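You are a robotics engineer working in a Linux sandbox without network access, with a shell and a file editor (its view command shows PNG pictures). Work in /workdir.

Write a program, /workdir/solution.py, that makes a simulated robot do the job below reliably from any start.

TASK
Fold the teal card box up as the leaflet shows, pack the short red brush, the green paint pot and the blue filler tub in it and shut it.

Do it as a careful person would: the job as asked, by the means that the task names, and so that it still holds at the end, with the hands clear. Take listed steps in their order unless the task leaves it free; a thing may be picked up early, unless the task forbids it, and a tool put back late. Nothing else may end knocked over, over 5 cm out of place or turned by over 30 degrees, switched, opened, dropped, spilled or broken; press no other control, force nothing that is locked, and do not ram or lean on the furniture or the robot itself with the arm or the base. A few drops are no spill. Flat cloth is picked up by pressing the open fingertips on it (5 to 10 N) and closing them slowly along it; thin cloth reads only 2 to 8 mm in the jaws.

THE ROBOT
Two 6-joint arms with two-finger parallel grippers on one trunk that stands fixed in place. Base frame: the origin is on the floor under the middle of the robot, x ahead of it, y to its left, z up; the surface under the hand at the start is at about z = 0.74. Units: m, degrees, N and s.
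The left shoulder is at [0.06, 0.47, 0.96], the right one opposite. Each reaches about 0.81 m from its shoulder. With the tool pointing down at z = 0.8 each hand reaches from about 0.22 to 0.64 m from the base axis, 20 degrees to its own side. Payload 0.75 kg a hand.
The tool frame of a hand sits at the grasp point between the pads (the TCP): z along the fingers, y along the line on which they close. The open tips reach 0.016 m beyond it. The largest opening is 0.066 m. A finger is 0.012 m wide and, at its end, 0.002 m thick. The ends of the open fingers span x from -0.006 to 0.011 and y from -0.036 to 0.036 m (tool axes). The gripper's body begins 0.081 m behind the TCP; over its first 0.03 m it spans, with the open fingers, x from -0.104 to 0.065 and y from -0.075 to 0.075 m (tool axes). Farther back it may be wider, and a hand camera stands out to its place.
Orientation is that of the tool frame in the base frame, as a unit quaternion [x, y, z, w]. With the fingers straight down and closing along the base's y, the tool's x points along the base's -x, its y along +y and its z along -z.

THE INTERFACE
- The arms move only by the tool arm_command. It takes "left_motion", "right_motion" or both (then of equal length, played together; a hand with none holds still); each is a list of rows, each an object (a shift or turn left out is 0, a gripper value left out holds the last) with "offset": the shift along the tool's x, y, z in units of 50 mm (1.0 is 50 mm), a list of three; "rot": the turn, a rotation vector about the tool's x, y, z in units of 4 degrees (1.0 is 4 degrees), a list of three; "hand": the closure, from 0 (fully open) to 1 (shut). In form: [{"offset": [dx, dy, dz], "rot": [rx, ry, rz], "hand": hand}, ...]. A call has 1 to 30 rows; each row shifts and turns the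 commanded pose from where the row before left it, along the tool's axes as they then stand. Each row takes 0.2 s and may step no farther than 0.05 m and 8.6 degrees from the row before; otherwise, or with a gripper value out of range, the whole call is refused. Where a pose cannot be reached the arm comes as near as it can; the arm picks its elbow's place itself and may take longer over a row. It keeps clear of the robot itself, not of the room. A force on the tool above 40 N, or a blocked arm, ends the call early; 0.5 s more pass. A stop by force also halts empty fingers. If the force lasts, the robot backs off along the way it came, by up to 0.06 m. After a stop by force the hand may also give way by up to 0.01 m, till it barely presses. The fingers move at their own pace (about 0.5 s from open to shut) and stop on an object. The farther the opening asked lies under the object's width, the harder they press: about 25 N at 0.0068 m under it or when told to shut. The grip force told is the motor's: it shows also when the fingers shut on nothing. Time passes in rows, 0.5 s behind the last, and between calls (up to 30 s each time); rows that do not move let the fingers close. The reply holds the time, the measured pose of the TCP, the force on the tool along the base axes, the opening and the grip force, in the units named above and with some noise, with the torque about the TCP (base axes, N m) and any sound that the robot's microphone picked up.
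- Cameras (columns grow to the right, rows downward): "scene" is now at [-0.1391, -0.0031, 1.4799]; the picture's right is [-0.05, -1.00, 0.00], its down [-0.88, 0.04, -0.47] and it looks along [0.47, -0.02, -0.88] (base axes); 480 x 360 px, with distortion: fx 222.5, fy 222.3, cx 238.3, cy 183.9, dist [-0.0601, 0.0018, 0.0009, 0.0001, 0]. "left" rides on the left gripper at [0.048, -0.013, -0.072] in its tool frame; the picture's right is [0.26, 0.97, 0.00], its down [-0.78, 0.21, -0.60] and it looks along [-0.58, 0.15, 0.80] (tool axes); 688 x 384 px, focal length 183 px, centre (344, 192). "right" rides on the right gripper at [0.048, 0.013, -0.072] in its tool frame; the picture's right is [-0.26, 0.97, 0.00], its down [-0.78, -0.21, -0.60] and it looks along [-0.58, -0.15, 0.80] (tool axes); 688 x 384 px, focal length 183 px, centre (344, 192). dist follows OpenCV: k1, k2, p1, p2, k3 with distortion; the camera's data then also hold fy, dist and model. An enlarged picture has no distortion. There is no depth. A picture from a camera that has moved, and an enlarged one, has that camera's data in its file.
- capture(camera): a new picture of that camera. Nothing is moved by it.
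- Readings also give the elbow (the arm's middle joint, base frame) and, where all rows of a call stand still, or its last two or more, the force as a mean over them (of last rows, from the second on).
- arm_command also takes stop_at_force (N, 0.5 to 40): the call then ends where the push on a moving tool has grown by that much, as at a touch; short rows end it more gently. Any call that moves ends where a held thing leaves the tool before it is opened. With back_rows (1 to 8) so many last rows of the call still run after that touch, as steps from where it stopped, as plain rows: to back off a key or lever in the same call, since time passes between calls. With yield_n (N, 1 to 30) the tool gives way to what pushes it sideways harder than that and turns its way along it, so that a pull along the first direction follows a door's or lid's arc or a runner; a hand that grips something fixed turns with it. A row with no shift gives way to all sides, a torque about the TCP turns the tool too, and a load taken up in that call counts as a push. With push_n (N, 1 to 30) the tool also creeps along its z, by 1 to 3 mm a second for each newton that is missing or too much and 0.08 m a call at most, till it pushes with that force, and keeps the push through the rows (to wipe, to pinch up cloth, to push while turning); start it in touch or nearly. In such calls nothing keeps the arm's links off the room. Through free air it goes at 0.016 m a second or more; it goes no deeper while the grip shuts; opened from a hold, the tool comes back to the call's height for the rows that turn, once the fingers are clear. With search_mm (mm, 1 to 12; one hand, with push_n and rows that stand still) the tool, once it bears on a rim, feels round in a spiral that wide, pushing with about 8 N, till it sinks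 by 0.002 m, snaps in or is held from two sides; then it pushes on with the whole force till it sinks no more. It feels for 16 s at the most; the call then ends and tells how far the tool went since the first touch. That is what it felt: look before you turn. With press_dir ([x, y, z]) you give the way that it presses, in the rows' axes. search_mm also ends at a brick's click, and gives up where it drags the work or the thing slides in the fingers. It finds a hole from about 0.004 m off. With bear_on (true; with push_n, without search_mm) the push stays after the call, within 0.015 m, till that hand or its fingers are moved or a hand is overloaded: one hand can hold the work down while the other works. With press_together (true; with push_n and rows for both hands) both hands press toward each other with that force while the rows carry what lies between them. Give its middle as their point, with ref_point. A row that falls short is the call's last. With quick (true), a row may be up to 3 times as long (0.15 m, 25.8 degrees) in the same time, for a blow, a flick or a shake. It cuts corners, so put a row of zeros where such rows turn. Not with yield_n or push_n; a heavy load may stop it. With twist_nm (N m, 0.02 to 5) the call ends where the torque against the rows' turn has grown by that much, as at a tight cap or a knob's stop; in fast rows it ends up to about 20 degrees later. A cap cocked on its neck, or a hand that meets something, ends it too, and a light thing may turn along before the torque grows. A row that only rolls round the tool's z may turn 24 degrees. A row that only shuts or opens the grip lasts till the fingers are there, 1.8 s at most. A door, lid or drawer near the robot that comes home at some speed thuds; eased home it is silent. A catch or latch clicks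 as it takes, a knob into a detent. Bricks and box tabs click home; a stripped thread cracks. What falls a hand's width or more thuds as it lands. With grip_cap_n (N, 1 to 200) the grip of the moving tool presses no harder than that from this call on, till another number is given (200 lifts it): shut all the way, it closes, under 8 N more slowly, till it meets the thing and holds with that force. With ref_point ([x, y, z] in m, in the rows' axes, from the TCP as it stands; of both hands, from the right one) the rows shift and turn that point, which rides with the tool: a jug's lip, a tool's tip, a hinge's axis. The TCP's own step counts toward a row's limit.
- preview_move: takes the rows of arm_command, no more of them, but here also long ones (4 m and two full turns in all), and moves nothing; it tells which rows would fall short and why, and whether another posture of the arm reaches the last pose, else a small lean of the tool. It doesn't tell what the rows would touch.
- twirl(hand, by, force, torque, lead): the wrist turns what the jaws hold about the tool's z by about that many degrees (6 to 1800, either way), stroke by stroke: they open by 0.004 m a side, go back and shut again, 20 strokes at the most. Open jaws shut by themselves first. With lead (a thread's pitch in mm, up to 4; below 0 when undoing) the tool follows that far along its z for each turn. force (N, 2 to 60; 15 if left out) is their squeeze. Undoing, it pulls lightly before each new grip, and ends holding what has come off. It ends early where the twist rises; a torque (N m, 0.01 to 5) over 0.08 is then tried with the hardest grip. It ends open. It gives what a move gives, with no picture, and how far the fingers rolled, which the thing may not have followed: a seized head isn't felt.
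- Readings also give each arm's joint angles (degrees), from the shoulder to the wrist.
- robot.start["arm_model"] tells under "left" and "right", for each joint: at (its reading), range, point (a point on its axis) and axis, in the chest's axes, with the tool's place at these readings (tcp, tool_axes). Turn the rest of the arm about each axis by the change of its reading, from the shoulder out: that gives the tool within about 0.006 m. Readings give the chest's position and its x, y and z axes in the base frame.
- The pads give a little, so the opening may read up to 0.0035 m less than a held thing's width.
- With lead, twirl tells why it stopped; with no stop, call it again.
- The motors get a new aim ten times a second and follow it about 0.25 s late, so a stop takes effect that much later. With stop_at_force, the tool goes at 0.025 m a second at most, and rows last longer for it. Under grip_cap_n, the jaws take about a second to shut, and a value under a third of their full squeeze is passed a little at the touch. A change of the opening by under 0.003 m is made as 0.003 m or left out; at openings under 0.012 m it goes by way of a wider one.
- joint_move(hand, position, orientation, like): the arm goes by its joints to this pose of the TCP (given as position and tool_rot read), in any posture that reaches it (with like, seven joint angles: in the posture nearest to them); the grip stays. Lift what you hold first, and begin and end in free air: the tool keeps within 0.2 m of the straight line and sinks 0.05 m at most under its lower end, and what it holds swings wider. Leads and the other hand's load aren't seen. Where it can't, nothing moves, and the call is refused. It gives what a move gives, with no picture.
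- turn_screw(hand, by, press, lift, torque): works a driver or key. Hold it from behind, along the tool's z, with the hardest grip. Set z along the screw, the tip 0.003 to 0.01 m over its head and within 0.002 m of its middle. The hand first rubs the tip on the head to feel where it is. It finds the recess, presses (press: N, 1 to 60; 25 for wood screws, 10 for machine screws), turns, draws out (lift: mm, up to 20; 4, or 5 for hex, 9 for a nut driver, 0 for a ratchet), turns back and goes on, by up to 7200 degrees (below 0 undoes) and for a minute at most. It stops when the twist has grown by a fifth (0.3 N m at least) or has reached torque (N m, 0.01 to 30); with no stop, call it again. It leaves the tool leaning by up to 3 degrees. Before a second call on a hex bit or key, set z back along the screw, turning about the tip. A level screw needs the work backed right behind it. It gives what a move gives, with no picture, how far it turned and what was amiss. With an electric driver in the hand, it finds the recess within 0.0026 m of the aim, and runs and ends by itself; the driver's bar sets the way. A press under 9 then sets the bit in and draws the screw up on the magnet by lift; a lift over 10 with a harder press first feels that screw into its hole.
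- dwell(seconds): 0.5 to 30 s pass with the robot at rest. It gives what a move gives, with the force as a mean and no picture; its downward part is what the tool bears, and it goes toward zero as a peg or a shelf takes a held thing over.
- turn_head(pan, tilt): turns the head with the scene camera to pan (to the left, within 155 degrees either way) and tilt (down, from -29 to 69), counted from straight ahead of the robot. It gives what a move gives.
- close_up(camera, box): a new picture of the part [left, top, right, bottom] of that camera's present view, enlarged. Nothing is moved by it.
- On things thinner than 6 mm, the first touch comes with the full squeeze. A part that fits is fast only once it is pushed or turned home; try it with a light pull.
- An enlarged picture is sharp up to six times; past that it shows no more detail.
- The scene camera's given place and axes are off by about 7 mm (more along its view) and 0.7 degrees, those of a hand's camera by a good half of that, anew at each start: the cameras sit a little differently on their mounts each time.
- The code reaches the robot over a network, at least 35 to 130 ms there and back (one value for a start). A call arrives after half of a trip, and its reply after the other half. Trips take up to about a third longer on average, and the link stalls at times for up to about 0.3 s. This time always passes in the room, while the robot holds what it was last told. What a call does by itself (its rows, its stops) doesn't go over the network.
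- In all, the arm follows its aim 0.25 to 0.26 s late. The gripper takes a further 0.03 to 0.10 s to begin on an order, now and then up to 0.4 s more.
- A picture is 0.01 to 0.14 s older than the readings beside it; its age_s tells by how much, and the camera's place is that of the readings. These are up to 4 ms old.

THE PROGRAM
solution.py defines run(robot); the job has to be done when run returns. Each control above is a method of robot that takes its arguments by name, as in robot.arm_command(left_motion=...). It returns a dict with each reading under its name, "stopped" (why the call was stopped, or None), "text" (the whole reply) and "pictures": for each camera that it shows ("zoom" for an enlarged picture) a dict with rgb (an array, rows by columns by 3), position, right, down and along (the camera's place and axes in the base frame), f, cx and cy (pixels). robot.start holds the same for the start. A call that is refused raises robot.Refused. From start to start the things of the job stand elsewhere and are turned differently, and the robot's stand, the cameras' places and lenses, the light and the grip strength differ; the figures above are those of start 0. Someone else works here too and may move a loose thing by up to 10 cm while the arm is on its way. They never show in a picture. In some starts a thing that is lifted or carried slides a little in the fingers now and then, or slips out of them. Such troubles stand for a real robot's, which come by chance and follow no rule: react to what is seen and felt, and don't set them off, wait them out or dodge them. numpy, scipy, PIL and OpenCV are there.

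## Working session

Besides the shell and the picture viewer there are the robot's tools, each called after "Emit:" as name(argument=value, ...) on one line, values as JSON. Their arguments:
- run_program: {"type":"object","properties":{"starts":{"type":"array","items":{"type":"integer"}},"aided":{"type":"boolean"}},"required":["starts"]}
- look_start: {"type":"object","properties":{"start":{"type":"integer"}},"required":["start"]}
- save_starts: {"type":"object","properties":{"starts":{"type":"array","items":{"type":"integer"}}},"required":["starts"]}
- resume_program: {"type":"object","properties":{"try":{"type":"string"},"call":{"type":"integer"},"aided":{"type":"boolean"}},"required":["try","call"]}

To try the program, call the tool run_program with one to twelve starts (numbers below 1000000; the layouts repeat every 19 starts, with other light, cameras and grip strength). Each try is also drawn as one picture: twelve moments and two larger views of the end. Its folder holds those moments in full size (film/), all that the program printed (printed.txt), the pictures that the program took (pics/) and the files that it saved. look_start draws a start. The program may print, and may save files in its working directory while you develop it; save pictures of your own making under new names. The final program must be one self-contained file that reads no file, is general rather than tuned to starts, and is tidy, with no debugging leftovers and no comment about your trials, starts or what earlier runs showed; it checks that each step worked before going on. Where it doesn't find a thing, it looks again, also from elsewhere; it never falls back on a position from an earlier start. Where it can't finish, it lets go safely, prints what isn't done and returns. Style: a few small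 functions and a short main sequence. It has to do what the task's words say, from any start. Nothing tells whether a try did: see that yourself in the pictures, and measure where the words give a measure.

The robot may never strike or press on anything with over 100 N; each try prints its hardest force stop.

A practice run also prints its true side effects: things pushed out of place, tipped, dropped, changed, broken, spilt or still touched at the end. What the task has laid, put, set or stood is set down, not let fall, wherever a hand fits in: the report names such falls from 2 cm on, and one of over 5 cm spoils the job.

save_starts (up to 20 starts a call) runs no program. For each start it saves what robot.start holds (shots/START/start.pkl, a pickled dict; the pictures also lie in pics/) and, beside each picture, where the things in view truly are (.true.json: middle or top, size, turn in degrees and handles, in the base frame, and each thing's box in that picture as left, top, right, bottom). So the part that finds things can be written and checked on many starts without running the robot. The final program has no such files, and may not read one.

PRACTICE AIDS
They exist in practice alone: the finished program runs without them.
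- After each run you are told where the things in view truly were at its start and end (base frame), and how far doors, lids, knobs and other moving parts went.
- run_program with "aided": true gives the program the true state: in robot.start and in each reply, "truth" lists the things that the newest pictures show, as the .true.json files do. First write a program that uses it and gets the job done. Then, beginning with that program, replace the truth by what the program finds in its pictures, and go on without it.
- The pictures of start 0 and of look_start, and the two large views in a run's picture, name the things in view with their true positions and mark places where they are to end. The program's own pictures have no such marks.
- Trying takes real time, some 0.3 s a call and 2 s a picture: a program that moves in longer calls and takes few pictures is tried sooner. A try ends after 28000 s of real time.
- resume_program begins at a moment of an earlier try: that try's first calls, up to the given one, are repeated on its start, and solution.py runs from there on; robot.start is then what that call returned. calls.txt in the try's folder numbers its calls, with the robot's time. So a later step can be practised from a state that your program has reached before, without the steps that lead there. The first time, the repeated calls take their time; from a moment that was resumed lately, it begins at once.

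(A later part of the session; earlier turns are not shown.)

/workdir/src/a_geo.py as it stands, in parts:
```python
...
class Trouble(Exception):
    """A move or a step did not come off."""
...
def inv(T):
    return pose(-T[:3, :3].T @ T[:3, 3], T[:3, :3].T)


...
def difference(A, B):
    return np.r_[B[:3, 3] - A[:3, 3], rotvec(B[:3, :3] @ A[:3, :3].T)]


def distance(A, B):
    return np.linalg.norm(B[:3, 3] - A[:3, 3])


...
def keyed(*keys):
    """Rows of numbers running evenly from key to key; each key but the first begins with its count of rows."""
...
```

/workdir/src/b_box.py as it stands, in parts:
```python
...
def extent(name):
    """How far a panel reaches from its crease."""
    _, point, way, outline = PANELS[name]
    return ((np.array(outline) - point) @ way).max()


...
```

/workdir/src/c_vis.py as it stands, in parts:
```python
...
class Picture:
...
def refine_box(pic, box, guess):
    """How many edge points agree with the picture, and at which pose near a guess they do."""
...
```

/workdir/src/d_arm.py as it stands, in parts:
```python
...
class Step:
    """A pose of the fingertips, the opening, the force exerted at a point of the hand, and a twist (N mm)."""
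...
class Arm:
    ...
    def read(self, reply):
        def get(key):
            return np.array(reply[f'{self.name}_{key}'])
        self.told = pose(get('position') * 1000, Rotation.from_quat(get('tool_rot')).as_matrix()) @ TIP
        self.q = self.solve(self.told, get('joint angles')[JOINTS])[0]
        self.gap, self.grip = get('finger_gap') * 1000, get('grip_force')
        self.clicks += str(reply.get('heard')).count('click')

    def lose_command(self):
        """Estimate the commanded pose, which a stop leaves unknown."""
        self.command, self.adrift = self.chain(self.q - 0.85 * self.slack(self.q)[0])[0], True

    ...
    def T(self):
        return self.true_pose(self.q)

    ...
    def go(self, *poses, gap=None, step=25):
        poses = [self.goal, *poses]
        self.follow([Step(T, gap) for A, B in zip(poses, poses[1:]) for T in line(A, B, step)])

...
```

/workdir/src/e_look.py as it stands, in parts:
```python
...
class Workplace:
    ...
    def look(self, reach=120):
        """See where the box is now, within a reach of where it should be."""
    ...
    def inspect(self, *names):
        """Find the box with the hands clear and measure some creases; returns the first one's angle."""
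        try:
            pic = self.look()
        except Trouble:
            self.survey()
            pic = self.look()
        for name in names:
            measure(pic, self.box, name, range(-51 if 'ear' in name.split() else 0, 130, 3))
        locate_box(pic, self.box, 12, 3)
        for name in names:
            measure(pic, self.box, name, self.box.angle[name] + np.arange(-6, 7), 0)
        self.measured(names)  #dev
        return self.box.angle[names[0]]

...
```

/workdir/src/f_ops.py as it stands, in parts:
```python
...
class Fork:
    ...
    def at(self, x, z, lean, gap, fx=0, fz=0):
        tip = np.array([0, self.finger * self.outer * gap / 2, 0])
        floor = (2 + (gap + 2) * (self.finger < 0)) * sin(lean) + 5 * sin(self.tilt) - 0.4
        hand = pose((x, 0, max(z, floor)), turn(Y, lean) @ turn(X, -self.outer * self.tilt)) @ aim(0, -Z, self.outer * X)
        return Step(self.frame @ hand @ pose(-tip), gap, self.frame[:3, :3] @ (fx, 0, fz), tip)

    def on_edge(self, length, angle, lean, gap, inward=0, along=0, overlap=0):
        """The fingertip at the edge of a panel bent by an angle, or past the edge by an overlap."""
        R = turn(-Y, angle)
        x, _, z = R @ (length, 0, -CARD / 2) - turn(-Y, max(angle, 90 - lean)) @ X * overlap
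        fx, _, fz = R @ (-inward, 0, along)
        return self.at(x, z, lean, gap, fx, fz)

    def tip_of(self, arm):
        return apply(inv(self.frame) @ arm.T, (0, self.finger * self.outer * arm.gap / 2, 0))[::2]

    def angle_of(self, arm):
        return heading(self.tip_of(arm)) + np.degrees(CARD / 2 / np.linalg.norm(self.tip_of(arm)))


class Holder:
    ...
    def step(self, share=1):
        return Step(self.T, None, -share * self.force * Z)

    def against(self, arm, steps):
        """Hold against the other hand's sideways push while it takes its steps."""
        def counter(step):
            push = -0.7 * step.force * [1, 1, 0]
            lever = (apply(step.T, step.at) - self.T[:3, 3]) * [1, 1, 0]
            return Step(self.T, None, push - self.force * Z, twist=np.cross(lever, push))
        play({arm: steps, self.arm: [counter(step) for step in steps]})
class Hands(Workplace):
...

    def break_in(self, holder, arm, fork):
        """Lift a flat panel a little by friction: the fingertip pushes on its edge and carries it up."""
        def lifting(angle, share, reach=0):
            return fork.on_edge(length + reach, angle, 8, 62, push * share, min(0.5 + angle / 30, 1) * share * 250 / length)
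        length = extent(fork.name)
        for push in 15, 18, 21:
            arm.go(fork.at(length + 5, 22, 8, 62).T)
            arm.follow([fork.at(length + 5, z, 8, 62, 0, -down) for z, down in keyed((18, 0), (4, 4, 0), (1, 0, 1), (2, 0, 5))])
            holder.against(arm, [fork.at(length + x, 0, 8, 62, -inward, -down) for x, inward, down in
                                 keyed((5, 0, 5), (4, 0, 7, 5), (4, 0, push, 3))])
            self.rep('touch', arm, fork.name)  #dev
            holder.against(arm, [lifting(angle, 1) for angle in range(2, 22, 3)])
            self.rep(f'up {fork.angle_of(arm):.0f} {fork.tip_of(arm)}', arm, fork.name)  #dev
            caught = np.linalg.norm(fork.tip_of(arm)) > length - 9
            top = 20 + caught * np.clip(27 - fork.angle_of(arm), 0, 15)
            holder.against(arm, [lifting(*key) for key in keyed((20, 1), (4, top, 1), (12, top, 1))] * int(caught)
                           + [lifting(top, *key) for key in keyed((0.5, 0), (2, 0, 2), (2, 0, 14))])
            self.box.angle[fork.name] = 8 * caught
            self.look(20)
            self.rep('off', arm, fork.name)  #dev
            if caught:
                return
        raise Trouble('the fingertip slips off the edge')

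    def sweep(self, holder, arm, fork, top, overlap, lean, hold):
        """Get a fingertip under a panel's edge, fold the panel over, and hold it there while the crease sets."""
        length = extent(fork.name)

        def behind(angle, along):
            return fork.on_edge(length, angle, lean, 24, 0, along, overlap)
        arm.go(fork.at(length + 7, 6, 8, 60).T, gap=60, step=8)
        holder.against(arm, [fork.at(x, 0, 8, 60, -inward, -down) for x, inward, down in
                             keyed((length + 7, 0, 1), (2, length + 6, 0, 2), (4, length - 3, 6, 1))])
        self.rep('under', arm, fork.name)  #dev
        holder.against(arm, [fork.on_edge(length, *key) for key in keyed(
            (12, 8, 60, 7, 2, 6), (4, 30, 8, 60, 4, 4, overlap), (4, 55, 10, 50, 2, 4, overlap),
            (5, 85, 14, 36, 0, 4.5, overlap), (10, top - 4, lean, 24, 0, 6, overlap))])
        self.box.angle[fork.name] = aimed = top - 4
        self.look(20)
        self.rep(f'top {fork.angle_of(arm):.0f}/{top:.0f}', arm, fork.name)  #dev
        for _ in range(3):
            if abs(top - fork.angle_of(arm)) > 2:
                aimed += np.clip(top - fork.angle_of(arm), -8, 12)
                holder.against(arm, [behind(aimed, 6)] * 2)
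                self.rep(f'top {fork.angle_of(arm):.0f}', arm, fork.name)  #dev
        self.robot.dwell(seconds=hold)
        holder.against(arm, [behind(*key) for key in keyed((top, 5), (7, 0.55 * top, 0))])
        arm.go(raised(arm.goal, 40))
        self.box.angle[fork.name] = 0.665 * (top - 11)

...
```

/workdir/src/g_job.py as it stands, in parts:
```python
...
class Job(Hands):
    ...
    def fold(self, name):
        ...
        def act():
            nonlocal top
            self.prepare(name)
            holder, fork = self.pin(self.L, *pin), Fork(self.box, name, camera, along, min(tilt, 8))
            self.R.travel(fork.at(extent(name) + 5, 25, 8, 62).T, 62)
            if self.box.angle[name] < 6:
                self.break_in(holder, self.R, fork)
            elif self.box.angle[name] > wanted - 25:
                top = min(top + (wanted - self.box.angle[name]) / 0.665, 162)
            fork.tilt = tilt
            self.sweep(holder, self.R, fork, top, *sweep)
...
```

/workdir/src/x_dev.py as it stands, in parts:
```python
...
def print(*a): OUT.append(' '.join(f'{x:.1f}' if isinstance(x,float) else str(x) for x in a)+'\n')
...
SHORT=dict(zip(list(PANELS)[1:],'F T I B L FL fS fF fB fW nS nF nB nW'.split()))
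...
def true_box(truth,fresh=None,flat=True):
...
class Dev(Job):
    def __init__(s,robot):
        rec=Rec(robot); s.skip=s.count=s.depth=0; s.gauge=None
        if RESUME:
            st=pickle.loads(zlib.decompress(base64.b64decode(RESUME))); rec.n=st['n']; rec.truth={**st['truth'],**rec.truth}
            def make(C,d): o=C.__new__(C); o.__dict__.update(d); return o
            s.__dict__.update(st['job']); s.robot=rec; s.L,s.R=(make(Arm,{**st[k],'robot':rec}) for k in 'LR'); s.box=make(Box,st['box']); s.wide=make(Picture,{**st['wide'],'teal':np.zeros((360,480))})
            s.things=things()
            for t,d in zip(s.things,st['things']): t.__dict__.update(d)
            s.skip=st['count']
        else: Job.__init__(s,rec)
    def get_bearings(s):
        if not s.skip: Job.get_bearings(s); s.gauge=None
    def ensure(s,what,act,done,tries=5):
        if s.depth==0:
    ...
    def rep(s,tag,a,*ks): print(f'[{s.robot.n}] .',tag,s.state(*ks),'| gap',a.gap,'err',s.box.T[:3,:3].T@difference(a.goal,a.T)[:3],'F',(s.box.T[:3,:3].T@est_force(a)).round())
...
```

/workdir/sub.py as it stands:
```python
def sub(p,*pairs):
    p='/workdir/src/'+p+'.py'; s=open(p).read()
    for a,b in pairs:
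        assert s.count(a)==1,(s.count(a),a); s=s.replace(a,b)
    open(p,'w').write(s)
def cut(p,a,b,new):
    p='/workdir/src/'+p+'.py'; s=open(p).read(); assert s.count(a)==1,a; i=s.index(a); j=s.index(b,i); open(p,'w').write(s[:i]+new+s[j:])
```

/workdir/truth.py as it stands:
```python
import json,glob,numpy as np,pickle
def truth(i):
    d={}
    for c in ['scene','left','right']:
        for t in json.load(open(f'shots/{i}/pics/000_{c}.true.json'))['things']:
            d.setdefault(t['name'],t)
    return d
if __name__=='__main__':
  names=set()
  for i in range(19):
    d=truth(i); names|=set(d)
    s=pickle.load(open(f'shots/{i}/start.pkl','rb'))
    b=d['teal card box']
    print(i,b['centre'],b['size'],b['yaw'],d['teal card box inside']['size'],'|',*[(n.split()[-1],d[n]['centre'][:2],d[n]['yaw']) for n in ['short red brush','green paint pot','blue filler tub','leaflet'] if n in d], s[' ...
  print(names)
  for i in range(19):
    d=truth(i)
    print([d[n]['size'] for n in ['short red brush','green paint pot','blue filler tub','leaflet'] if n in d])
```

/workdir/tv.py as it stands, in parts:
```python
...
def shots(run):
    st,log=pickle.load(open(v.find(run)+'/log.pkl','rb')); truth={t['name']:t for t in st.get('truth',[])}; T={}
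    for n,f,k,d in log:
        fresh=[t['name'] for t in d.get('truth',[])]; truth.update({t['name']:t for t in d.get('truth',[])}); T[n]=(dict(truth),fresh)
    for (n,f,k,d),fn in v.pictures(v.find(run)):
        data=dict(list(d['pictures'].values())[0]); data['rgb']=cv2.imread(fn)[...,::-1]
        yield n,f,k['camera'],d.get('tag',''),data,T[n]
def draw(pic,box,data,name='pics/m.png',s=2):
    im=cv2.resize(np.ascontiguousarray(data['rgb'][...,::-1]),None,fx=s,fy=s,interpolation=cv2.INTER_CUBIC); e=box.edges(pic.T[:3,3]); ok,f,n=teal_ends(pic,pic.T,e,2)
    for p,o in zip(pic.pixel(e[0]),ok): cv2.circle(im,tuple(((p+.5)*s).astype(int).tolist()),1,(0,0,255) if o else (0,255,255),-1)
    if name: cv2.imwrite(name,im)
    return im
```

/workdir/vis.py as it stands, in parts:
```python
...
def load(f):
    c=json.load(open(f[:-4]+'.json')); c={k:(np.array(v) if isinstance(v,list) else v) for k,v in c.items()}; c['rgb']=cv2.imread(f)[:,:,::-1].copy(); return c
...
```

```bash
cd /workdir && cat tv.py; python3 - <<'E'
import pickle,numpy as np
st,log=pickle.load(open('runs/054_start6/log.pkl','rb'))
for n,f,k,d in log:
    if f=='arm_command' and (258<=n<=292 or 309<=n<=322 or 360<=n<=378): print(n,d['left_contact_force'],round(np.linalg.norm(d['left_contact_force'])),d['right_contact_force'])
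E
```

```text
import sys,pickle,glob,json,cv2,time,numpy as np,importlib.machinery
exec(''.join(open(f).read() for f in sorted(glob.glob('/workdir/src/*.py'))).replace('def print(*a)','def print_(*a)'))
v=importlib.machinery.SourceFileLoader('v','v').load_module()
def shots(run):
    st,log=pickle.load(open(v.find(run)+'/log.pkl','rb')); truth={t['name']:t for t in st.get('truth',[])}; T={}
    for n,f,k,d in log:
        fresh=[t['name'] for t in d.get('truth',[])]; truth.update({t['name']:t for t in d.get('truth',[])}); T[n]=(dict(truth),fresh)
    for (n,f,k,d),fn in v.pictures(v.find(run)):
        data=dict(list(d['pictures'].values())[0]); data['rgb']=cv2.imread(fn)[...,::-1]
        yield n,f,k['camera'],d.get('tag',''),data,T[n]
def draw(pic,box,data,name='pics/m.png',s=2):
    im=cv2.resize(np.ascontiguousarray(data['rgb'][...,::-1]),None,fx=s,fy=s,interpolation=cv2.INTER_CUBIC); e=box.edges(pic.T[:3,3]); ok,f,n=teal_ends(pic,pic.T,e,2)
    for p,o in zip(pic.pixel(e[0]),ok): cv2.circle(im,tuple(((p+.5)*s).astype(int).tolist()),1,(0,0,255) if o else (0,255,255),-1)
    if name: cv2.imwrite(name,im)
    return im
258 [0.7, 0.3, 2.5] 3 [2.6, 1.4, -1.1]
260 [0.9, -4.2, 25.7] 26 [1.5, 0.4, 0.0]
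261 [1.9, -4.0, 26.9] 27 [2.3, 1.3, 3.5]
262 [0.8, -3.2, 24.6] 25 [0.0, 0.9, 3.5]
263 [1.8, -5.2, 24.8] 25 [2.5, 0.2, 11.1]
264 [-7.2, -7.1, 25.9] 28 [22.5, 4.2, -1.3]
265 [-17.2, 5.0, 26.2] 32 [22.6, 2.7, -6.8]
266 [-3.5, 6.6, 1.9] 8 [-4.9, -3.8, 0.3]
267 [8.7, -13.3, -5.2] 17 [-1.0, -0.8, -5.1]
268 [7.2, -1.9, -0.4] 7 [8.0, 1.4, 0.9]
274 [-3.0, 5.0, 3.5] 7 [0.6, 1.4, 1.3]
276 [2.5, -5.2, 27.4] 28 [0.0, 0.7, 1.9]
277 [1.7, -4.7, 27.6] 28 [1.5, 0.8, 4.0]
278 [1.7, -5.2, 28.5] 29 [1.4, 2.3, 3.4]
279 [0.2, -1.2, 24.8] 25 [-4.8, -3.5, 11.3]
280 [-12.5, 0.8, 25.0] 28 [20.4, 1.4, -2.2]
281 [-7.4, -8.3, 27.5] 30 [22.4, 3.2, -6.2]
282 [-4.9, 4.1, 26.8] 28 [-9.6, -4.4, 2.0]
284 [-5.3, 3.9, 27.2] 28 [2.1, 2.1, 3.4]
285 [-4.2, -1.4, 25.2] 26 [14.5, 3.5, -3.8]
286 [-7.0, 1.8, 24.5] 26 [3.8, -1.6, 5.7]
288 [-9.4, 5.0, 26.3] 28 [15.1, 6.3, -4.4]
289 [-3.4, -4.0, 26.7] 27 [-4.0, -3.0, 3.6]
290 [-6.9, 0.8, 26.7] 28 [-5.8, -5.1, 4.8]
292 [-1.2, -1.1, 27.9] 28 [-9.9, -3.7, 2.6]
309 [-2.4, 0.4, 28.2] 28 [3.0, 0.7, 0.3]
310 [-2.0, 0.5, 26.9] 27 [2.6, 0.8, 4.7]
311 [-0.7, 0.7, 27.9] 28 [1.4, 0.8, 4.3]
312 [-0.6, -0.9, 27.1] 27 [2.8, 0.8, 6.1]
313 [15.1, -6.7, 28.5] 33 [-19.2, -6.1, 1.1]
314 [3.7, 11.4, 29.4] 32 [-17.3, -1.2, -11.3]
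315 [-3.1, 3.4, 28.4] 29 [6.0, 5.9, -6.5]
317 [-3.1, 3.1, 29.0] 29 [1.2, 1.2, 3.8]
318 [9.4, -6.2, 29.2] 31 [-12.1, -5.7, 4.1]
319 [8.4, -5.3, 27.5] 29 [-6.9, -4.9, 1.4]
321 [6.7, -3.9, 27.4] 28 [1.1, 2.8, -0.2]
322 [6.0, -3.1, 27.9] 29 [6.8, 4.8, -5.2]
360 [8.4, -9.9, 27.8] 31 [4.2, 1.7, 0.9]
361 [-2.4, 0.9, 26.0] 26 [2.2, 1.7, 3.6]
362 [-1.8, 1.7, 27.0] 27 [1.7, 1.0, 3.9]
363 [-0.9, -0.4, 24.8] 25 [3.7, 1.8, 14.0]
364 [-2.9, 12.2, 25.4] 28 [-3.1, -4.0, 2.0]
365 [1.2, 9.1, 25.1] 27 [-1.3, -1.4, -5.6]
366 [3.4, -5.3, 26.7] 27 [7.1, 7.0, -6.0]
368 [3.6, -5.8, 26.9] 28 [0.1, -1.5, -5.0]
369 [2.7, -6.6, 26.0] 27 [-2.8, -2.6, 8.4]
370 [7.9, 2.9, 26.8] 28 [0.2, -24.5, 6.2]
371 [1.3, 11.6, 26.8] 29 [2.0, -23.1, -4.5]
372 [6.3, -7.3, 26.9] 29 [8.0, 6.0, -4.6]
374 [5.1, -7.2, 26.3] 28 [1.0, 0.3, 2.8]
375 [-6.0, 9.4, 25.7] 28 [-7.0, -6.5, 1.9]
376 [-0.1, 0.3, 26.6] 27 [1.9, -0.9, 5.1]
378 [-0.3, -0.1, 26.5] 27 [9.0, 3.8, -4.8]
```

```bash
cd /workdir && cat > t1.py <<'E'
exec(open('tv.py').read())
st,log=pickle.load(open('runs/054_start6/log.pkl','rb'))
for n,f,k,d in log:
    if n in(264,265,266,280,281): print(n,d['right_position'],d['left_position'])
ck=pickle.load(open('runs/054_start6/ck_10.pkl','rb')); corr=ck['job']['correction']; g=ck['job']['gauge']
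print(difference(np.eye(4),g))
ims=[]
for n,f,cam,tag,data,(truth,fresh) in shots('054'):
    if n in (218,354):
        pic=Picture(data,corr); b=true_box(truth,fresh); b.T=inv(g)@b.T; t=b.T.copy()
        print(n,{SHORT[k]:round(a) for k,a in b.angle.items()},t[:3,3])
        ims.append(draw(pic,b,data,None))
        print(refine_box(pic,b,t)[0],difference(t,refine_box(pic,b,t)[1]))
cv2.imwrite('pics/m.png',np.hstack([i[:,200:1100] if i.shape[1]>1100 else i for i in ims])); print(ims[0].shape)
E
python3 t1.py
```

```text
264 [0.424, -0.1782, 0.7627] [0.3395, -0.1104, 0.7694]
265 [0.4218, -0.1787, 0.7722] [0.339, -0.11, 0.7694]
266 [0.4058, -0.1777, 0.7713] [0.342, -0.1086, 0.7704]
280 [0.4261, -0.1789, 0.763] [0.341, -0.1104, 0.7694]
281 [0.4249, -0.1786, 0.773] [0.3413, -0.1105, 0.7693]
[-11.8  -2.3   0.    0.    0.   -0.4]
218 {'F': 89, 'T': 80, 'I': 99, 'B': 0, 'L': 0, 'FL': 0, 'fS': 89, 'fF': 90, 'fB': -7, 'fW': 1, 'nS': 89, 'nF': 90, 'nB': -5, 'nW': 0} [353.2 -27.1 740. ]
270 [-0.6  2.4  0.   0.   0.   0.2]
354 {'F': 89, 'T': 82, 'I': 97, 'B': 0, 'L': 0, 'FL': 1, 'fS': 89, 'fF': 90, 'fB': 90, 'fW': 61, 'nS': 89, 'nF': 90, 'nB': 87, 'nW': 60} [386.   96.7 740. ]
362 [0.1 2.4 0.  0.  0.  0.4]
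(716, 960, 3)
```

View /workdir/pics/m.png

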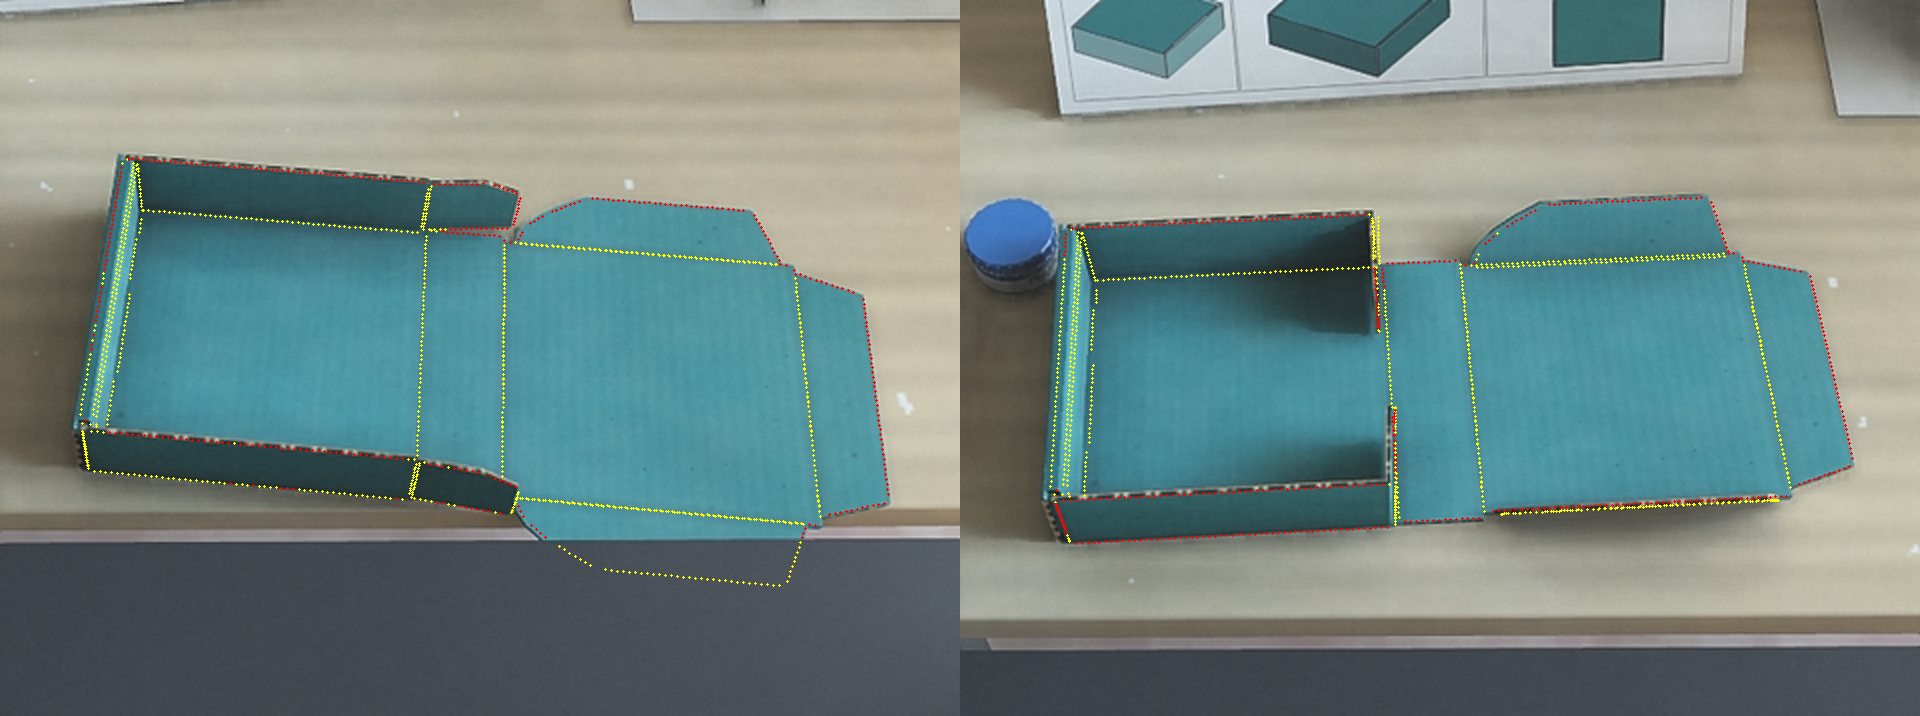

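```bash
cd /workdir && ./v 054 2 0.9 283 287 316 373 && cat dry.py | head -90
```

```text
runs/054_start6 4
#!/usr/bin/env python3
"""dry.py start [-v]: kinematic run of solution.py with clearance checks per call"""
import sys,pickle,numpy as np
from scipy.spatial import cKDTree
from scipy.spatial.transform import Rotation
import solution as S
from truth import truth
def cube(x,y,s,d=8):
    g=[np.linspace(a,b,max(2,int((b-a)/d)+1)) for a,b in (x,y,s)]; P=np.stack(np.meshgrid(*g,indexing='ij'),-1)
    m=np.ones(P.shape[:3],bool); m[1:-1,1:-1,1:-1]=0; return P[m]*[1,1,-1]
def body(side): return np.vstack([cube((-25,25),(-75,75),(97,125)),cube((15,63),(-25-13*side,25-13*side),(72,115)),cube((-107,0),(-25,25),(122,170)),cube((-30,30),(-35,35),(125,240))])
BODY={1:body(1),-1:body(-1)}
def fingers(gap):
    P=[]
    for s in np.arange(0,97,4.):
        w=min(5+.3*s,25); t=min(2+.38*s,30)
        for x in np.linspace(-w,w,5):
            for y in (0,t): P+=[(x,gap/2+y,-s),(x,-gap/2-y,-s)]
    return np.array(P)
def box_cloud(box):
    out={}
    for n,(_,_,_,o) in S.PANELS.items():
        o=np.array(o,np.float32); g=np.stack(np.meshgrid(np.arange(o[:,0].min(),o[:,0].max(),5),np.arange(o[:,1].min(),o[:,1].max(),5)),-1).reshape(-1,2)
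        g=np.array([p for p in g if S.cv2.pointPolygonTest(o,(float(p[0]),float(p[1])),False)>=0]+[a+(b-a)*t for a,b in zip(o,np.roll(o,1,0)) for t in np.linspace(0,1,20)])
        out[n]=np.c_[g,np.full(len(g),1.4)]
    return out
CLOUD=box_cloud(None)
class Fake:
    Refused=RuntimeError
    def __init__(s,n):
        s.start=pickle.load(open(f'shots/{n}/start.pkl','rb')); s.start['truth']=list(truth(n).values()); s.steps=[]; s.t=0; s.arms={}; s.gap={'left':66,'right':66}; s.n=0
    def reply(s):
        r={'stopped':None,'time_s':s.t,'text':''}
        for n,a in s.arms.items():
            T=a.chain(a.aimed)[0]@S.inv(S.TIP)
            r.update({n+'_position':T[:3,3]/1000,n+'_tool_rot':Rotation.from_matrix(T[:3,:3]).as_quat(),n+'_joint angles':np.insert(a.aimed,2,0),n+'_finger_gap':max(s.gap[n],HELD[n])/1000,n+'_contact_force':[0,0,0],n+'_grip_force':0})
        return r
    def arm_command(s,**k):
        s.t+=0.7+0.2*max(len(v) for a,v in k.items() if a.endswith('motion'))
        if s.steps:
            W={}
            def low(k,v,info=''):
                if k not in W or v<W[k][0]: W[k]=(v,info)
            box=DEV[0].box; cl={n:S.apply(box.panel(n),P) for n,P in CLOUD.items()}; names=np.concatenate([[n]*len(P) for n,P in cl.items()]); tree=cKDTree(np.vstack(list(cl.values())))
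            for a,T,gap,q in s.steps[::-1][::1 if len(s.steps)<8 else 3][::-1]:
                if gap is not None: s.gap[a.name]=gap
                B=S.apply(T,BODY[a.side]); F=S.apply(T,fingers(s.gap[a.name])); o=s.arms['left' if a.name=='right' else 'right']; O=S.apply(o.goal,np.vstack([BODY[o.side],fingers(s.gap[o.name])])); A=np.vstack([B,F])
                low('hands',cKDTree(O).query(A)[0].min()); low('platform',np.maximum(A[:,0]-175,A[:,2]-833).min()); low('table',B[:,2].min()-740)
                dd,ii=tree.query(B); low('body-box',dd.min(),names[ii[dd.argmin()]])
                for t in DEV[0].things:
                    if t.T is not None and t is not DEV[0].carried: low('thing',np.maximum(np.linalg.norm(A[:,None,:2]-t.spine(t.T),axis=-1).min(1)-t.width/2,A[:,2]-t.T[2,3]-t.height).min(),t.name)
                dd,ii=STAND.query(A); low('leaflet',dd.min(),str(STAND.data[ii[dd.argmin()]].round()))
                low('reach',600-np.linalg.norm(T[:3,3]-216*T[:3,2]-[60,470*a.side,960])); low('J5',min(q[4],126-q[4])); low('J46',175-max(abs(q[3]),abs(q[5]))); low('maxx',600-A[A[:,2]<900,0].max(initial=0))
            lim=dict(hands=11,platform=18,table=15,reach=8,J5=13,J46=8,maxx=-999,thing=5,leaflet=14); lim['body-box']=8
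            bad={k:v for k,v in W.items() if v[0]<lim[k] or '-v' in sys.argv}
            import inspect
            if bad: S.print('  !!',a.name,'/'.join(f'{f.function}:{f.lineno}' for f in inspect.stack()[3:8] if f.function not in('follow','against','ensure','work','act','<module>')),' '.join(f'{k}={v[0]:.0f}{v[1]}' for k,v in bad.items()),'q',q.round())
        for a,T,gap,q in s.steps:
            if gap is not None: s.gap[a.name]=gap
        s.steps=[]; return s.reply()
    def joint_move(s,**k): s.t+=2; return s.reply()
    def turn_head(s,**k): return s.reply()
    def dwell(s,seconds): s.t+=seconds; return s.reply()
    def capture(s,camera): return {'pictures':{camera:s.start['pictures'][camera]}}
    def close_up(s,camera,box): return {'pictures':{'zoom':s.start['pictures'][camera]}}
DEV=[]; N=int(sys.argv[1]); fake=Fake(N); S.RESUME=None; S.STOP=99; TR=truth(N); HELD={'left':0,'right':0}
def stand(x,y,yaw):
    P=[(-85+150*t,v,265*t) for t in np.linspace(0,1,50) for v in np.linspace(-210,210,70)]+[(-85+a*162+b*107,v,195*b) for a in np.linspace(0,1,25) for b in np.linspace(0,1-a,25) for v in(-120,120)]+[(u,v,2) for u in np.linspace(-96,96,20) for v in np.linspace(-210,210,60)]
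    return S.apply(S.on_table(x,y,yaw+90),P)
LF=pickle.load(open('stands.pkl','rb')).get(N%19,{}).get(False,(700,50,-90))
STAND=cKDTree(np.vstack([stand(*LF),stand(*{17:(582,-330),5:(580,-530),9:(578,-530),4:(626,-360)}.get(N%19,(LF[0]-20,-450)),90)]))
old=S.Arm.command_for
def cf(a,step):
    r=old(a,step); fake.steps.append((a,step.T,step.gap,a.aimed)); return r
S.Arm.command_for=cf
D=S.Dev
def bearings(d):
    fake.arms={'left':d.L,'right':d.R}; d.clear_hands(); d.box.T=S.true_box(TR).T; pic=S.Picture(fake.start['pictures']['scene']); fit=S.locate_camera(pic,pic.T,d.box,(8,5,3,2,2))
    if fit: pic.T=fit[0]
    d.near,d.left=S.table_edges(pic); S.print('edges',d.near,d.left)
    for t in d.things: q=TR[S.ITEM[t.name]]; t.T=S.on_table(*np.array(q['centre'][:2])*1000,q['yaw'])
D.get_bearings=bearings
for n in 'look rep snap mark find'.split(): setattr(D,n,lambda *a,**k:None)
D.inspect=lambda d,*n:d.box.angle[n[0]]; S.measure=lambda *a:None; S.Thing.find=lambda *a:None; S.Arm.picture=S.Arm.find_mount=lambda a:None; S.Arm.calibrate=lambda a,b:a.views.append(0)
_c,_g,_a=D.carry,D.grip_wall,D.astride
def carry(d,thing,T,nod,to):
    S.print('   carry',thing.name,T[:2,3],S.heading(T[:3,0]),'nod',nod,'->',to[:2,3]); HELD['left']=thing.width-1; d.carried=thing; _c(d,thing,T,nod,to); d.carried=None; thing.T=to; HELD['left']=0
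def grip(d,arm,*a): HELD[arm.name]=3; h=_g(d,arm,*a); HELD[arm.name]=0; return h
def astride(d,arm,wall,lid,*a):
    d.box.angle.update({'back wall':max(wall,41),'lid':lid}); return _a(d,arm,wall,lid,*a)
```

View /workdir/pics/m.png

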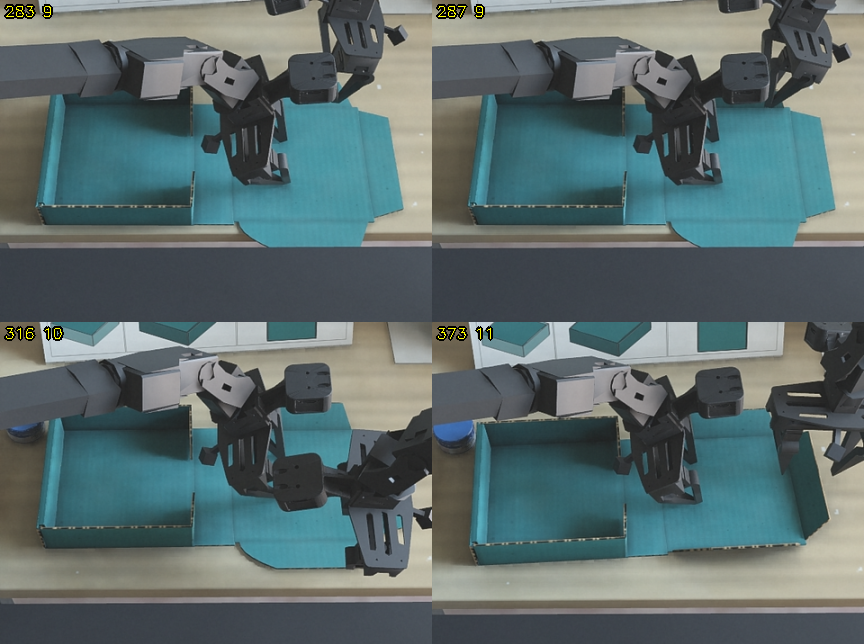

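```bash
cd /workdir && python3 - <<'E'
from sub import *
cut('f_ops',"    def break_in(self, holder, arm, fork):","    def sweep(",'''    def break_in(self, holder, arm, fork):
        """Lift a flat panel a little by friction: the fingertip pushes on its edge and carries it up."""
        def lifting(angle, share=1, reach=0):
            return fork.on_edge(length + reach, angle, 8, 62, push * share, min(0.5 + angle / 30, 1) * share * 250 / length)

        def caught():
            return np.linalg.norm(fork.tip_of(arm)) > length - 9
        length = extent(fork.name)
        for push in np.array([680, 780, 880]) / length:
            arm.go(fork.at(length + 8, 22, 8, 62).T)
            holder.against(arm, [fork.at(length + x, z, 8, 62, -inward, -down) for x, z, inward, down in keyed(
                (8, 18, 0, 0), (4, 8, 4, 0, 0), (1, 8, 0, 0, 1), (2, 8, 0, 0, 6), (5, 0, 0, 7, 6), (4, 0, 0, push, 4))])
            self.rep('touch', arm, fork.name)  #dev
            holder.against(arm, [lifting(angle) for angle in range(2, 22, 3)])
            self.rep(f'up {fork.angle_of(arm):.0f} {fork.tip_of(arm)}', arm, fork.name)  #dev
            top = 20 + caught() * np.clip(26 - fork.angle_of(arm), 0, 15)
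            if caught():
                holder.against(arm, [lifting(*key) for key in keyed((20,), (4, top), (9, top))])
            self.rep(f'held {fork.angle_of(arm):.0f} {fork.tip_of(arm)}', arm, fork.name)  #dev
            self.box.angle[fork.name] = 8 * caught()
            holder.against(arm, [lifting(top, *key) for key in keyed((0.5, 0), (2, 0, 2), (2, 0, 14))])
            self.look(20)
            self.rep('off', arm, fork.name)  #dev
            if self.box.angle[fork.name]:
                return
        raise Trouble('the fingertip slips off the edge')

''')
sub('f_ops',("""            push = -0.7 * step.force * [1, 1, 0]
""","""            push = -step.force * [1, 1, 0]
"""),("Step(self.T, None, push - self.force * Z, twist=np.cross(lever, push))","Step(self.T, None, 0.55 * push - self.force * Z, twist=0.7 * np.cross(lever, push))"),
("keyed((length + 7, 0, 1), (2, length + 6, 0, 2), (4, length - 3, 6, 1))","keyed((length + 8, 0, 1), (2, length + 7, 0, 3), (4, length - 3, 9, 2))"),
("arm.go(fork.at(length + 7, 6, 8, 60).T","arm.go(fork.at(length + 8, 6, 8, 60).T"),
("(12, 8, 60, 7, 2, 6), (4, 30, 8, 60, 4, 4, overlap)","(12, 8, 60, 11, 3, 6), (4, 30, 8, 60, 7, 4, overlap)"))
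sub('g_job',("fork.at(extent(name) + 5, 25, 8, 62)","fork.at(extent(name) + 8, 25, 8, 62)"))
sub('e_look',("range(-51 if 'ear' in name.split() else 0, 130, 3))","np.arange(-51 if 'ear' in name.split() else 0, self.box.angle[name] + 40, 3))"))
E
./mk 15 054_start6 11
```

```text
054_start6 call 385
```

Emit:
resume_program(try="054_start6", call=385, aided=true)

```text
start 6: the program ran to its end; ended at 950 s after 69 calls; force stops 1, the hardest at 40 N; side effects: none; picture: runs/055_start6/film.png
truly, at the start (base frame, m): teal card box middle [0.381, -0.209, 0.741], turned -172.0 degrees; short red brush middle [0.418, 0.025, 0.748], turned -34.0 degrees; teal card box inside top [0.382, -0.21, 0.743], turned -172.0 degrees; green paint pot middle [0.315, 0.193, 0.757], turned 33.0 degrees; blue filler tub middle [0.469, 0.218, 0.754], turned -37.0 degrees; teal card box front wall middle [0.366, -0.1, 0.741], turned to -0.0 degrees (shut 90.0, open 0.0); teal card box wall top middle [0.363, -0.075, 0.741], turned to -0.0 degrees (shut 90.0, open 0.0); teal card box right front ear middle [0.258, -0.113, 0.741], turned to -0.0 degrees (shut 90.0, open 0.0); teal card box inner wall middle [0.359, -0.05, 0.741], turned to 0.0 degrees (shut 90.0, open 0.0); teal card box right side middle [0.273, -0.224, 0.741], turned to 0.0 degrees (shut 90.0, open 0.0); teal card box left front ear middle [0.474, -0.083, 0.741], turned to -0.0 degrees (shut 90.0, open 0.0); teal card box left side middle [0.489, -0.194, 0.741], turned to 0.0 degrees (shut 90.0, open 0.0); teal card box back wall middle [0.396, -0.317, 0.741], turned to -0.0 degrees (shut 90.0, open 0.0); teal card box right back ear middle [0.288, -0.331, 0.741], turned to 0.0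 degrees (shut 90.0, open 0.0); teal card box left back ear middle [0.504, -0.301, 0.741], turned to 0.0 degrees (shut 90.0, open 0.0); teal card box lid middle [0.411, -0.42, 0.741], turned to 0.0 degrees (shut 90.0, open 0.0)
truly, at the end (base frame, m): teal card box middle [0.339, 0.01, 0.741], turned -180.0 degrees; short red brush middle [0.34, -0.029, 0.751], turned 1.0 degrees; teal card box inside top [0.339, 0.009, 0.743], turned -180.0 degrees; green paint pot middle [0.306, 0.031, 0.76], turned 36.0 degrees; blue filler tub middle [0.375, 0.03, 0.757], turned -36.0 degrees; teal card box lid flap middle [0.341, -0.222, 0.895], turned to 80.6 degrees (shut 90.0, open 0.0); teal card box right lid wing middle [0.25, -0.164, 0.839], turned to 60.3 degrees (shut 90.0, open 0.0); teal card box lid middle [0.341, -0.171, 0.826], turned to 0.1 degrees (shut 90.0, open 0.0); teal card box left lid wing middle [0.431, -0.162, 0.839], turned to 61.3 degrees (shut 90.0, open 0.0); teal card box wall top middle [0.339, 0.094, 0.787], turned to 83.0 degrees (shut 90.0, open 0.0); teal card box front wall middle [0.339, 0.097, 0.764], turned to 89.4 degrees (shut 90.0, open 0.0); teal card box inner wall middle [0.339, 0.09, 0.765], turned to 96.1 degrees (shut 90.0, open 0.0); teal card box back wall middle [0.34, -0.093, 0.757], turned to 41.7 degrees (shut 90.0, open 0.0); teal card box right back ear middle [0.278, -0.075, 0.764], turned to 87.2 degrees (shut 90.0, open 0.0); teal card box left back ear middle [0.401, -0.072, 0.764], turned to 89.7 degrees (shut 90.0, open 0.0); leaflet middle [0.676, -0.48, 0.873], turned 90.0 degrees
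truly, parts that move: teal card box front wall turns from 90 (shut) to 0 (open) degrees: -0 at the start, -0 to 90.5 on the way, 89.4 at the end; teal card box wall top turns from 90 (shut) to 0 (open) degrees: -0 at the start, -0 to 98.6 on the way, 83 at the end; teal card box right front ear turns from 90 (shut) to 0 (open) degrees: -0 at the start, -0 to 93.3 on the way, 89.6 at the end; teal card box inner wall turns from 90 (shut) to 0 (open) degrees: 0 at the start, 0 to 108.9 on the way, 96.1 at the end; teal card box right side turns from 90 (shut) to 0 (open) degrees: 0 at the start, 0 to 90.6 on the way, 88.9 at the end; teal card box left front ear turns from 90 (shut) to 0 (open) degrees: -0 at the start, -0 to 93.3 on the way, 89.6 at the end; teal card box left side turns from 90 (shut) to 0 (open) degrees: 0 at the start, 0 to 90.6 on the way, 88.9 at the end; teal card box back wall turns from 90 (shut) to 0 (open) degrees: -0 at the start, -0.9 to 41.7 on the way, 41.7 at the end
```

```bash
cd /workdir; ./oo | grep -v "look err"
```

```text
== 12 raising the back wall t 0
[390] . gripped F=90 | gap 8.4 err [-3.1 -0.1 -0.7] F [0. 1. 2.]
[397] . gripped F=90 | gap 8.4 err [-4.4 -0.3 -0.1] F [-2.  5. 10.]
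[399] . tipped B=8? | gap 8.4 err [-0.7  2.3 -0.1] F [-1.  1.  3.]
[401] . under B=1? | gap 61.6 err [ 1.6 -0.6  0.8] F [-1.  0.  2.]
[403] . stand B=89? | gap 61.6 err [-2.5 -1.2 -0. ] F [0. 1. 0.]
[408] measured B=42(42) at [354.4  17.9] 1.2
== 13 packing the red brush t 886.4
hand sees red brush [-0.  -1.2 -0.3] yaw 2.5 nod 3.0
[415] . grip  | gap 22.8 err [-0.1  2.3  0.4] F [-3.  0.  5.]
[419] . down  | gap 22.8 err [-1.9  1.4  1.7] F [-0.  1.  5.]
== 14 packing the blue tub t 908.1
hand sees blue tub [ 0.7 -2.1  0. ] yaw 0.0 nod 20.0
[430] . grip  | gap 48.4 err [-2.   1.1  0. ] F [-6.  3.  7.]
[434] . down  | gap 48.4 err [-2.6  2.2  0.4] F [-1.  1. -0.]
== 15 packing the green pot t 929.1
hand sees green pot [ 0.1 -2.2  0. ] yaw 0.0 nod 0.0
[445] . grip  | gap 40.2 err [-1.6  1.1 -0.2] F [-3.  3.  8.]
[449] . down  | gap 40.2 err [-2.3  3.2  1.5] F [-1.  2.  6.]
end t 949.9 calls 454
```

```bash
cd /workdir && sed -i 's/TRIES=2/TRIES=1/' src/x_dev.py && ./mk 99 055_start6 15; sed -i 's/TRIES=1/TRIES=2/' src/x_dev.py
```

```text
055_start6 call 454
```

Emit:
resume_program(try="055_start6", call=454, aided=true)

```text
start 6: the program ran to its end; ended at 973 s after 7 calls; force stops 0; side effects: green paint pot was let fall 4 cm into its place; picture: runs/056_start6/film.png
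truly, at the start (base frame, m): teal card box middle [0.381, -0.209, 0.741], turned -172.0 degrees; short red brush middle [0.418, 0.025, 0.748], turned -34.0 degrees; teal card box inside top [0.382, -0.21, 0.743], turned -172.0 degrees; green paint pot middle [0.315, 0.193, 0.757], turned 33.0 degrees; blue filler tub middle [0.469, 0.218, 0.754], turned -37.0 degrees; teal card box front wall middle [0.366, -0.1, 0.741], turned to -0.0 degrees (shut 90.0, open 0.0); teal card box wall top middle [0.363, -0.075, 0.741], turned to -0.0 degrees (shut 90.0, open 0.0); teal card box right front ear middle [0.258, -0.113, 0.741], turned to -0.0 degrees (shut 90.0, open 0.0); teal card box inner wall middle [0.359, -0.05, 0.741], turned to 0.0 degrees (shut 90.0, open 0.0); teal card box right side middle [0.273, -0.224, 0.741], turned to 0.0 degrees (shut 90.0, open 0.0); teal card box left front ear middle [0.474, -0.083, 0.741], turned to -0.0 degrees (shut 90.0, open 0.0); teal card box left side middle [0.489, -0.194, 0.741], turned to 0.0 degrees (shut 90.0, open 0.0); teal card box back wall middle [0.396, -0.317, 0.741], turned to -0.0 degrees (shut 90.0, open 0.0); teal card box right back ear middle [0.288, -0.331, 0.741], turned to 0.0 degrees (shut 90.0, open 0.0); teal card box left back ear middle [0.504, -0.301, 0.741], turned to 0.0 degrees (shut 90.0, open 0.0); teal card box lid middle [0.411, -0.42, 0.741], turned to 0.0 degrees (shut 90.0, open 0.0)
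truly, at the end (base frame, m): teal card box middle [0.339, 0.01, 0.741], turned -180.0 degrees; short red brush middle [0.34, -0.029, 0.751], turned 1.0 degrees; teal card box inside top [0.339, 0.009, 0.743], turned -180.0 degrees; green paint pot middle [0.294, 0.278, 0.757], turned 37.0 degrees; blue filler tub middle [0.375, 0.03, 0.757], turned -36.0 degrees; teal card box lid flap middle [0.341, -0.222, 0.895], turned to 80.6 degrees (shut 90.0, open 0.0); teal card box right lid wing middle [0.25, -0.164, 0.839], turned to 60.3 degrees (shut 90.0, open 0.0); teal card box lid middle [0.341, -0.171, 0.826], turned to 0.1 degrees (shut 90.0, open 0.0); teal card box left lid wing middle [0.431, -0.162, 0.839], turned to 61.3 degrees (shut 90.0, open 0.0); teal card box back wall middle [0.34, -0.093, 0.757], turned to 41.7 degrees (shut 90.0, open 0.0); teal card box right back ear middle [0.278, -0.075, 0.764], turned to 87.2 degrees (shut 90.0, open 0.0); teal card box left back ear middle [0.401, -0.072, 0.764], turned to 89.7 degrees (shut 90.0, open 0.0); leaflet middle [0.676, -0.48, 0.873], turned 90.0 degrees
truly, parts that move: teal card box front wall turns from 90 (shut) to 0 (open) degrees: -0 at the start, -0 to 90.2 on the way, 89.4 at the end; teal card box wall top turns from 90 (shut) to 0 (open) degrees: -0 at the start, -0 to 83.3 on the way, 83 at the end; teal card box right front ear turns from 90 (shut) to 0 (open) degrees: -0 at the start, -0 to -0 on the way, -0 at the end; teal card box inner wall turns from 90 (shut) to 0 (open) degrees: 0 at the start, 0 to 97.8 on the way, 96.1 at the end; teal card box right side turns from 90 (shut) to 0 (open) degrees: 0 at the start, 0 to 88.9 on the way, 88.9 at the end; teal card box left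 front ear turns from 90 (shut) to 0 (open) degrees: -0 at the start, -0 to -0 on the way, -0 at the end; teal card box left side turns from 90 (shut) to 0 (open) degrees: 0 at the start, 0 to 88.9 on the way, 88.9 at the end; teal card box back wall turns from 90 (shut) to 0 (open) degrees: -0 at the start, -1.5 to 90.1 on the way, 41.7 at the end
```

```bash
cd /workdir; cat runs/056*/out.txt | cut -c1-200
```

```text
== 16 shutting the lid t 0
[456] look err [3.5 3.1 0.5] moved [0. 0. 0.]
[457] . gripped box [339.3  10.3  -0.2] [-0.1  0.   0.3] fS=89 | gap 0.0 err [-16.9 185.7  -1.8] F [  13.  -75. -168.]
shutting the lid: the far side is not between the fingers
[461] look err [3.8 3.3 0.3] moved [-0. -0.  0.]
[461] measured L=0(0) B=42(42) at [354.5  17.9] 1.2
Traceback (most recent call last):
  File "solution.py", line 1491, in run
    try: work(d); print('ALL DONE',d.state())
         ~~~~^^^
  File "solution.py", line 1388, in work
    job.shut()
    ~~~~~~~~^^
  File "solution.py", line 1373, in shut
    self.ensure('shutting the lid', act, done, 3)
    ~~~~~~~~~~~^^^^^^^^^^^^^^^^^^^^^^^^^^^^^^^^^^
  File "solution.py", line 1458, in ensure
    try: Job.ensure(s,what,act,done,min(tries,TRIES))
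         ~~~~~~~~~~^^^^^^^^^^^^^^^^^^^^^^^^^^^^^^^^^^
  File "solution.py", line 722, in ensure
    raise Trouble(what)
<run_path>.Trouble: shutting the lid

end t 972.6 calls 461
```

```bash
cd /workdir && ls runs/056_start6 runs/056_start6/film; sed -n '440,458p' runs/056_start6/calls.txt | cut -c1-220; echo; sed -n '440,456p' runs/055_start6/calls.txt | cut -c1-220; cat runs/056_start6/printed.txt | head
```

```text
runs/056_start6:
calls.txt
film
film.png
log.pkl
out.txt
pics
printed.txt
solution.py

runs/056_start6/film:
00_826s.png
01_826s.png
02_875s.png
03_875s.png
04_875s.png
05_921s.png
06_921s.png
07_973s.png
08_973s.png
09_973s.png
10_973s.png
11_973s.png
440 929.2 s close_up
441 929.5 s close_up
442 931.9 s arm_command
443 932.0 s capture
444 933.7 s arm_command
445 935.3 s arm_command
446 937.6 s arm_command
447 937.8 s close_up
448 938.8 s arm_command
449 940.6 s arm_command
450 943.1 s arm_command
451 946.9 s arm_command
452 947.1 s close_up
453 947.4 s close_up
454 948.5 s dwell
455 952.4 s arm_command
456 952.6 s close_up
457 955.4 s arm_command
458 957.7 s arm_command

440 929.2 s close_up
441 929.5 s close_up
442 931.9 s arm_command
443 932.0 s capture
444 933.7 s arm_command
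445 935.3 s arm_command
446 939.2 s arm_command
447 939.3 s close_up
448 940.4 s arm_command
449 942.2 s arm_command
450 944.5 s arm_command
451 948.3 s arm_command
452 948.4 s close_up
453 948.7 s close_up
454 949.9 s dwell
```

```bash
cd /workdir && python3 - <<'E'
from sub import *
sub('x_dev',("            s.skip=st['count']\n","""            s.skip=st['count']
            for a in s.L,s.R:
                was=a.told; a.read(robot.start)
                if distance(was,a.told)>3: print('DIVERGED',a.name); a.aimed=a.q; a.lose_command()
"""))
import pickle
st=pickle.load(open('runs/055_start6/ck_15.pkl','rb')); st['count']=14; pickle.dump(st,open('runs/055_start6/ck_114.pkl','wb'))
E
sed -i 's/TRIES=2/TRIES=1/' src/x_dev.py && ./mk 99 055_start6 114; sed -i 's/TRIES=1/TRIES=2/' src/x_dev.py
```

```text
055_start6 call 454
```

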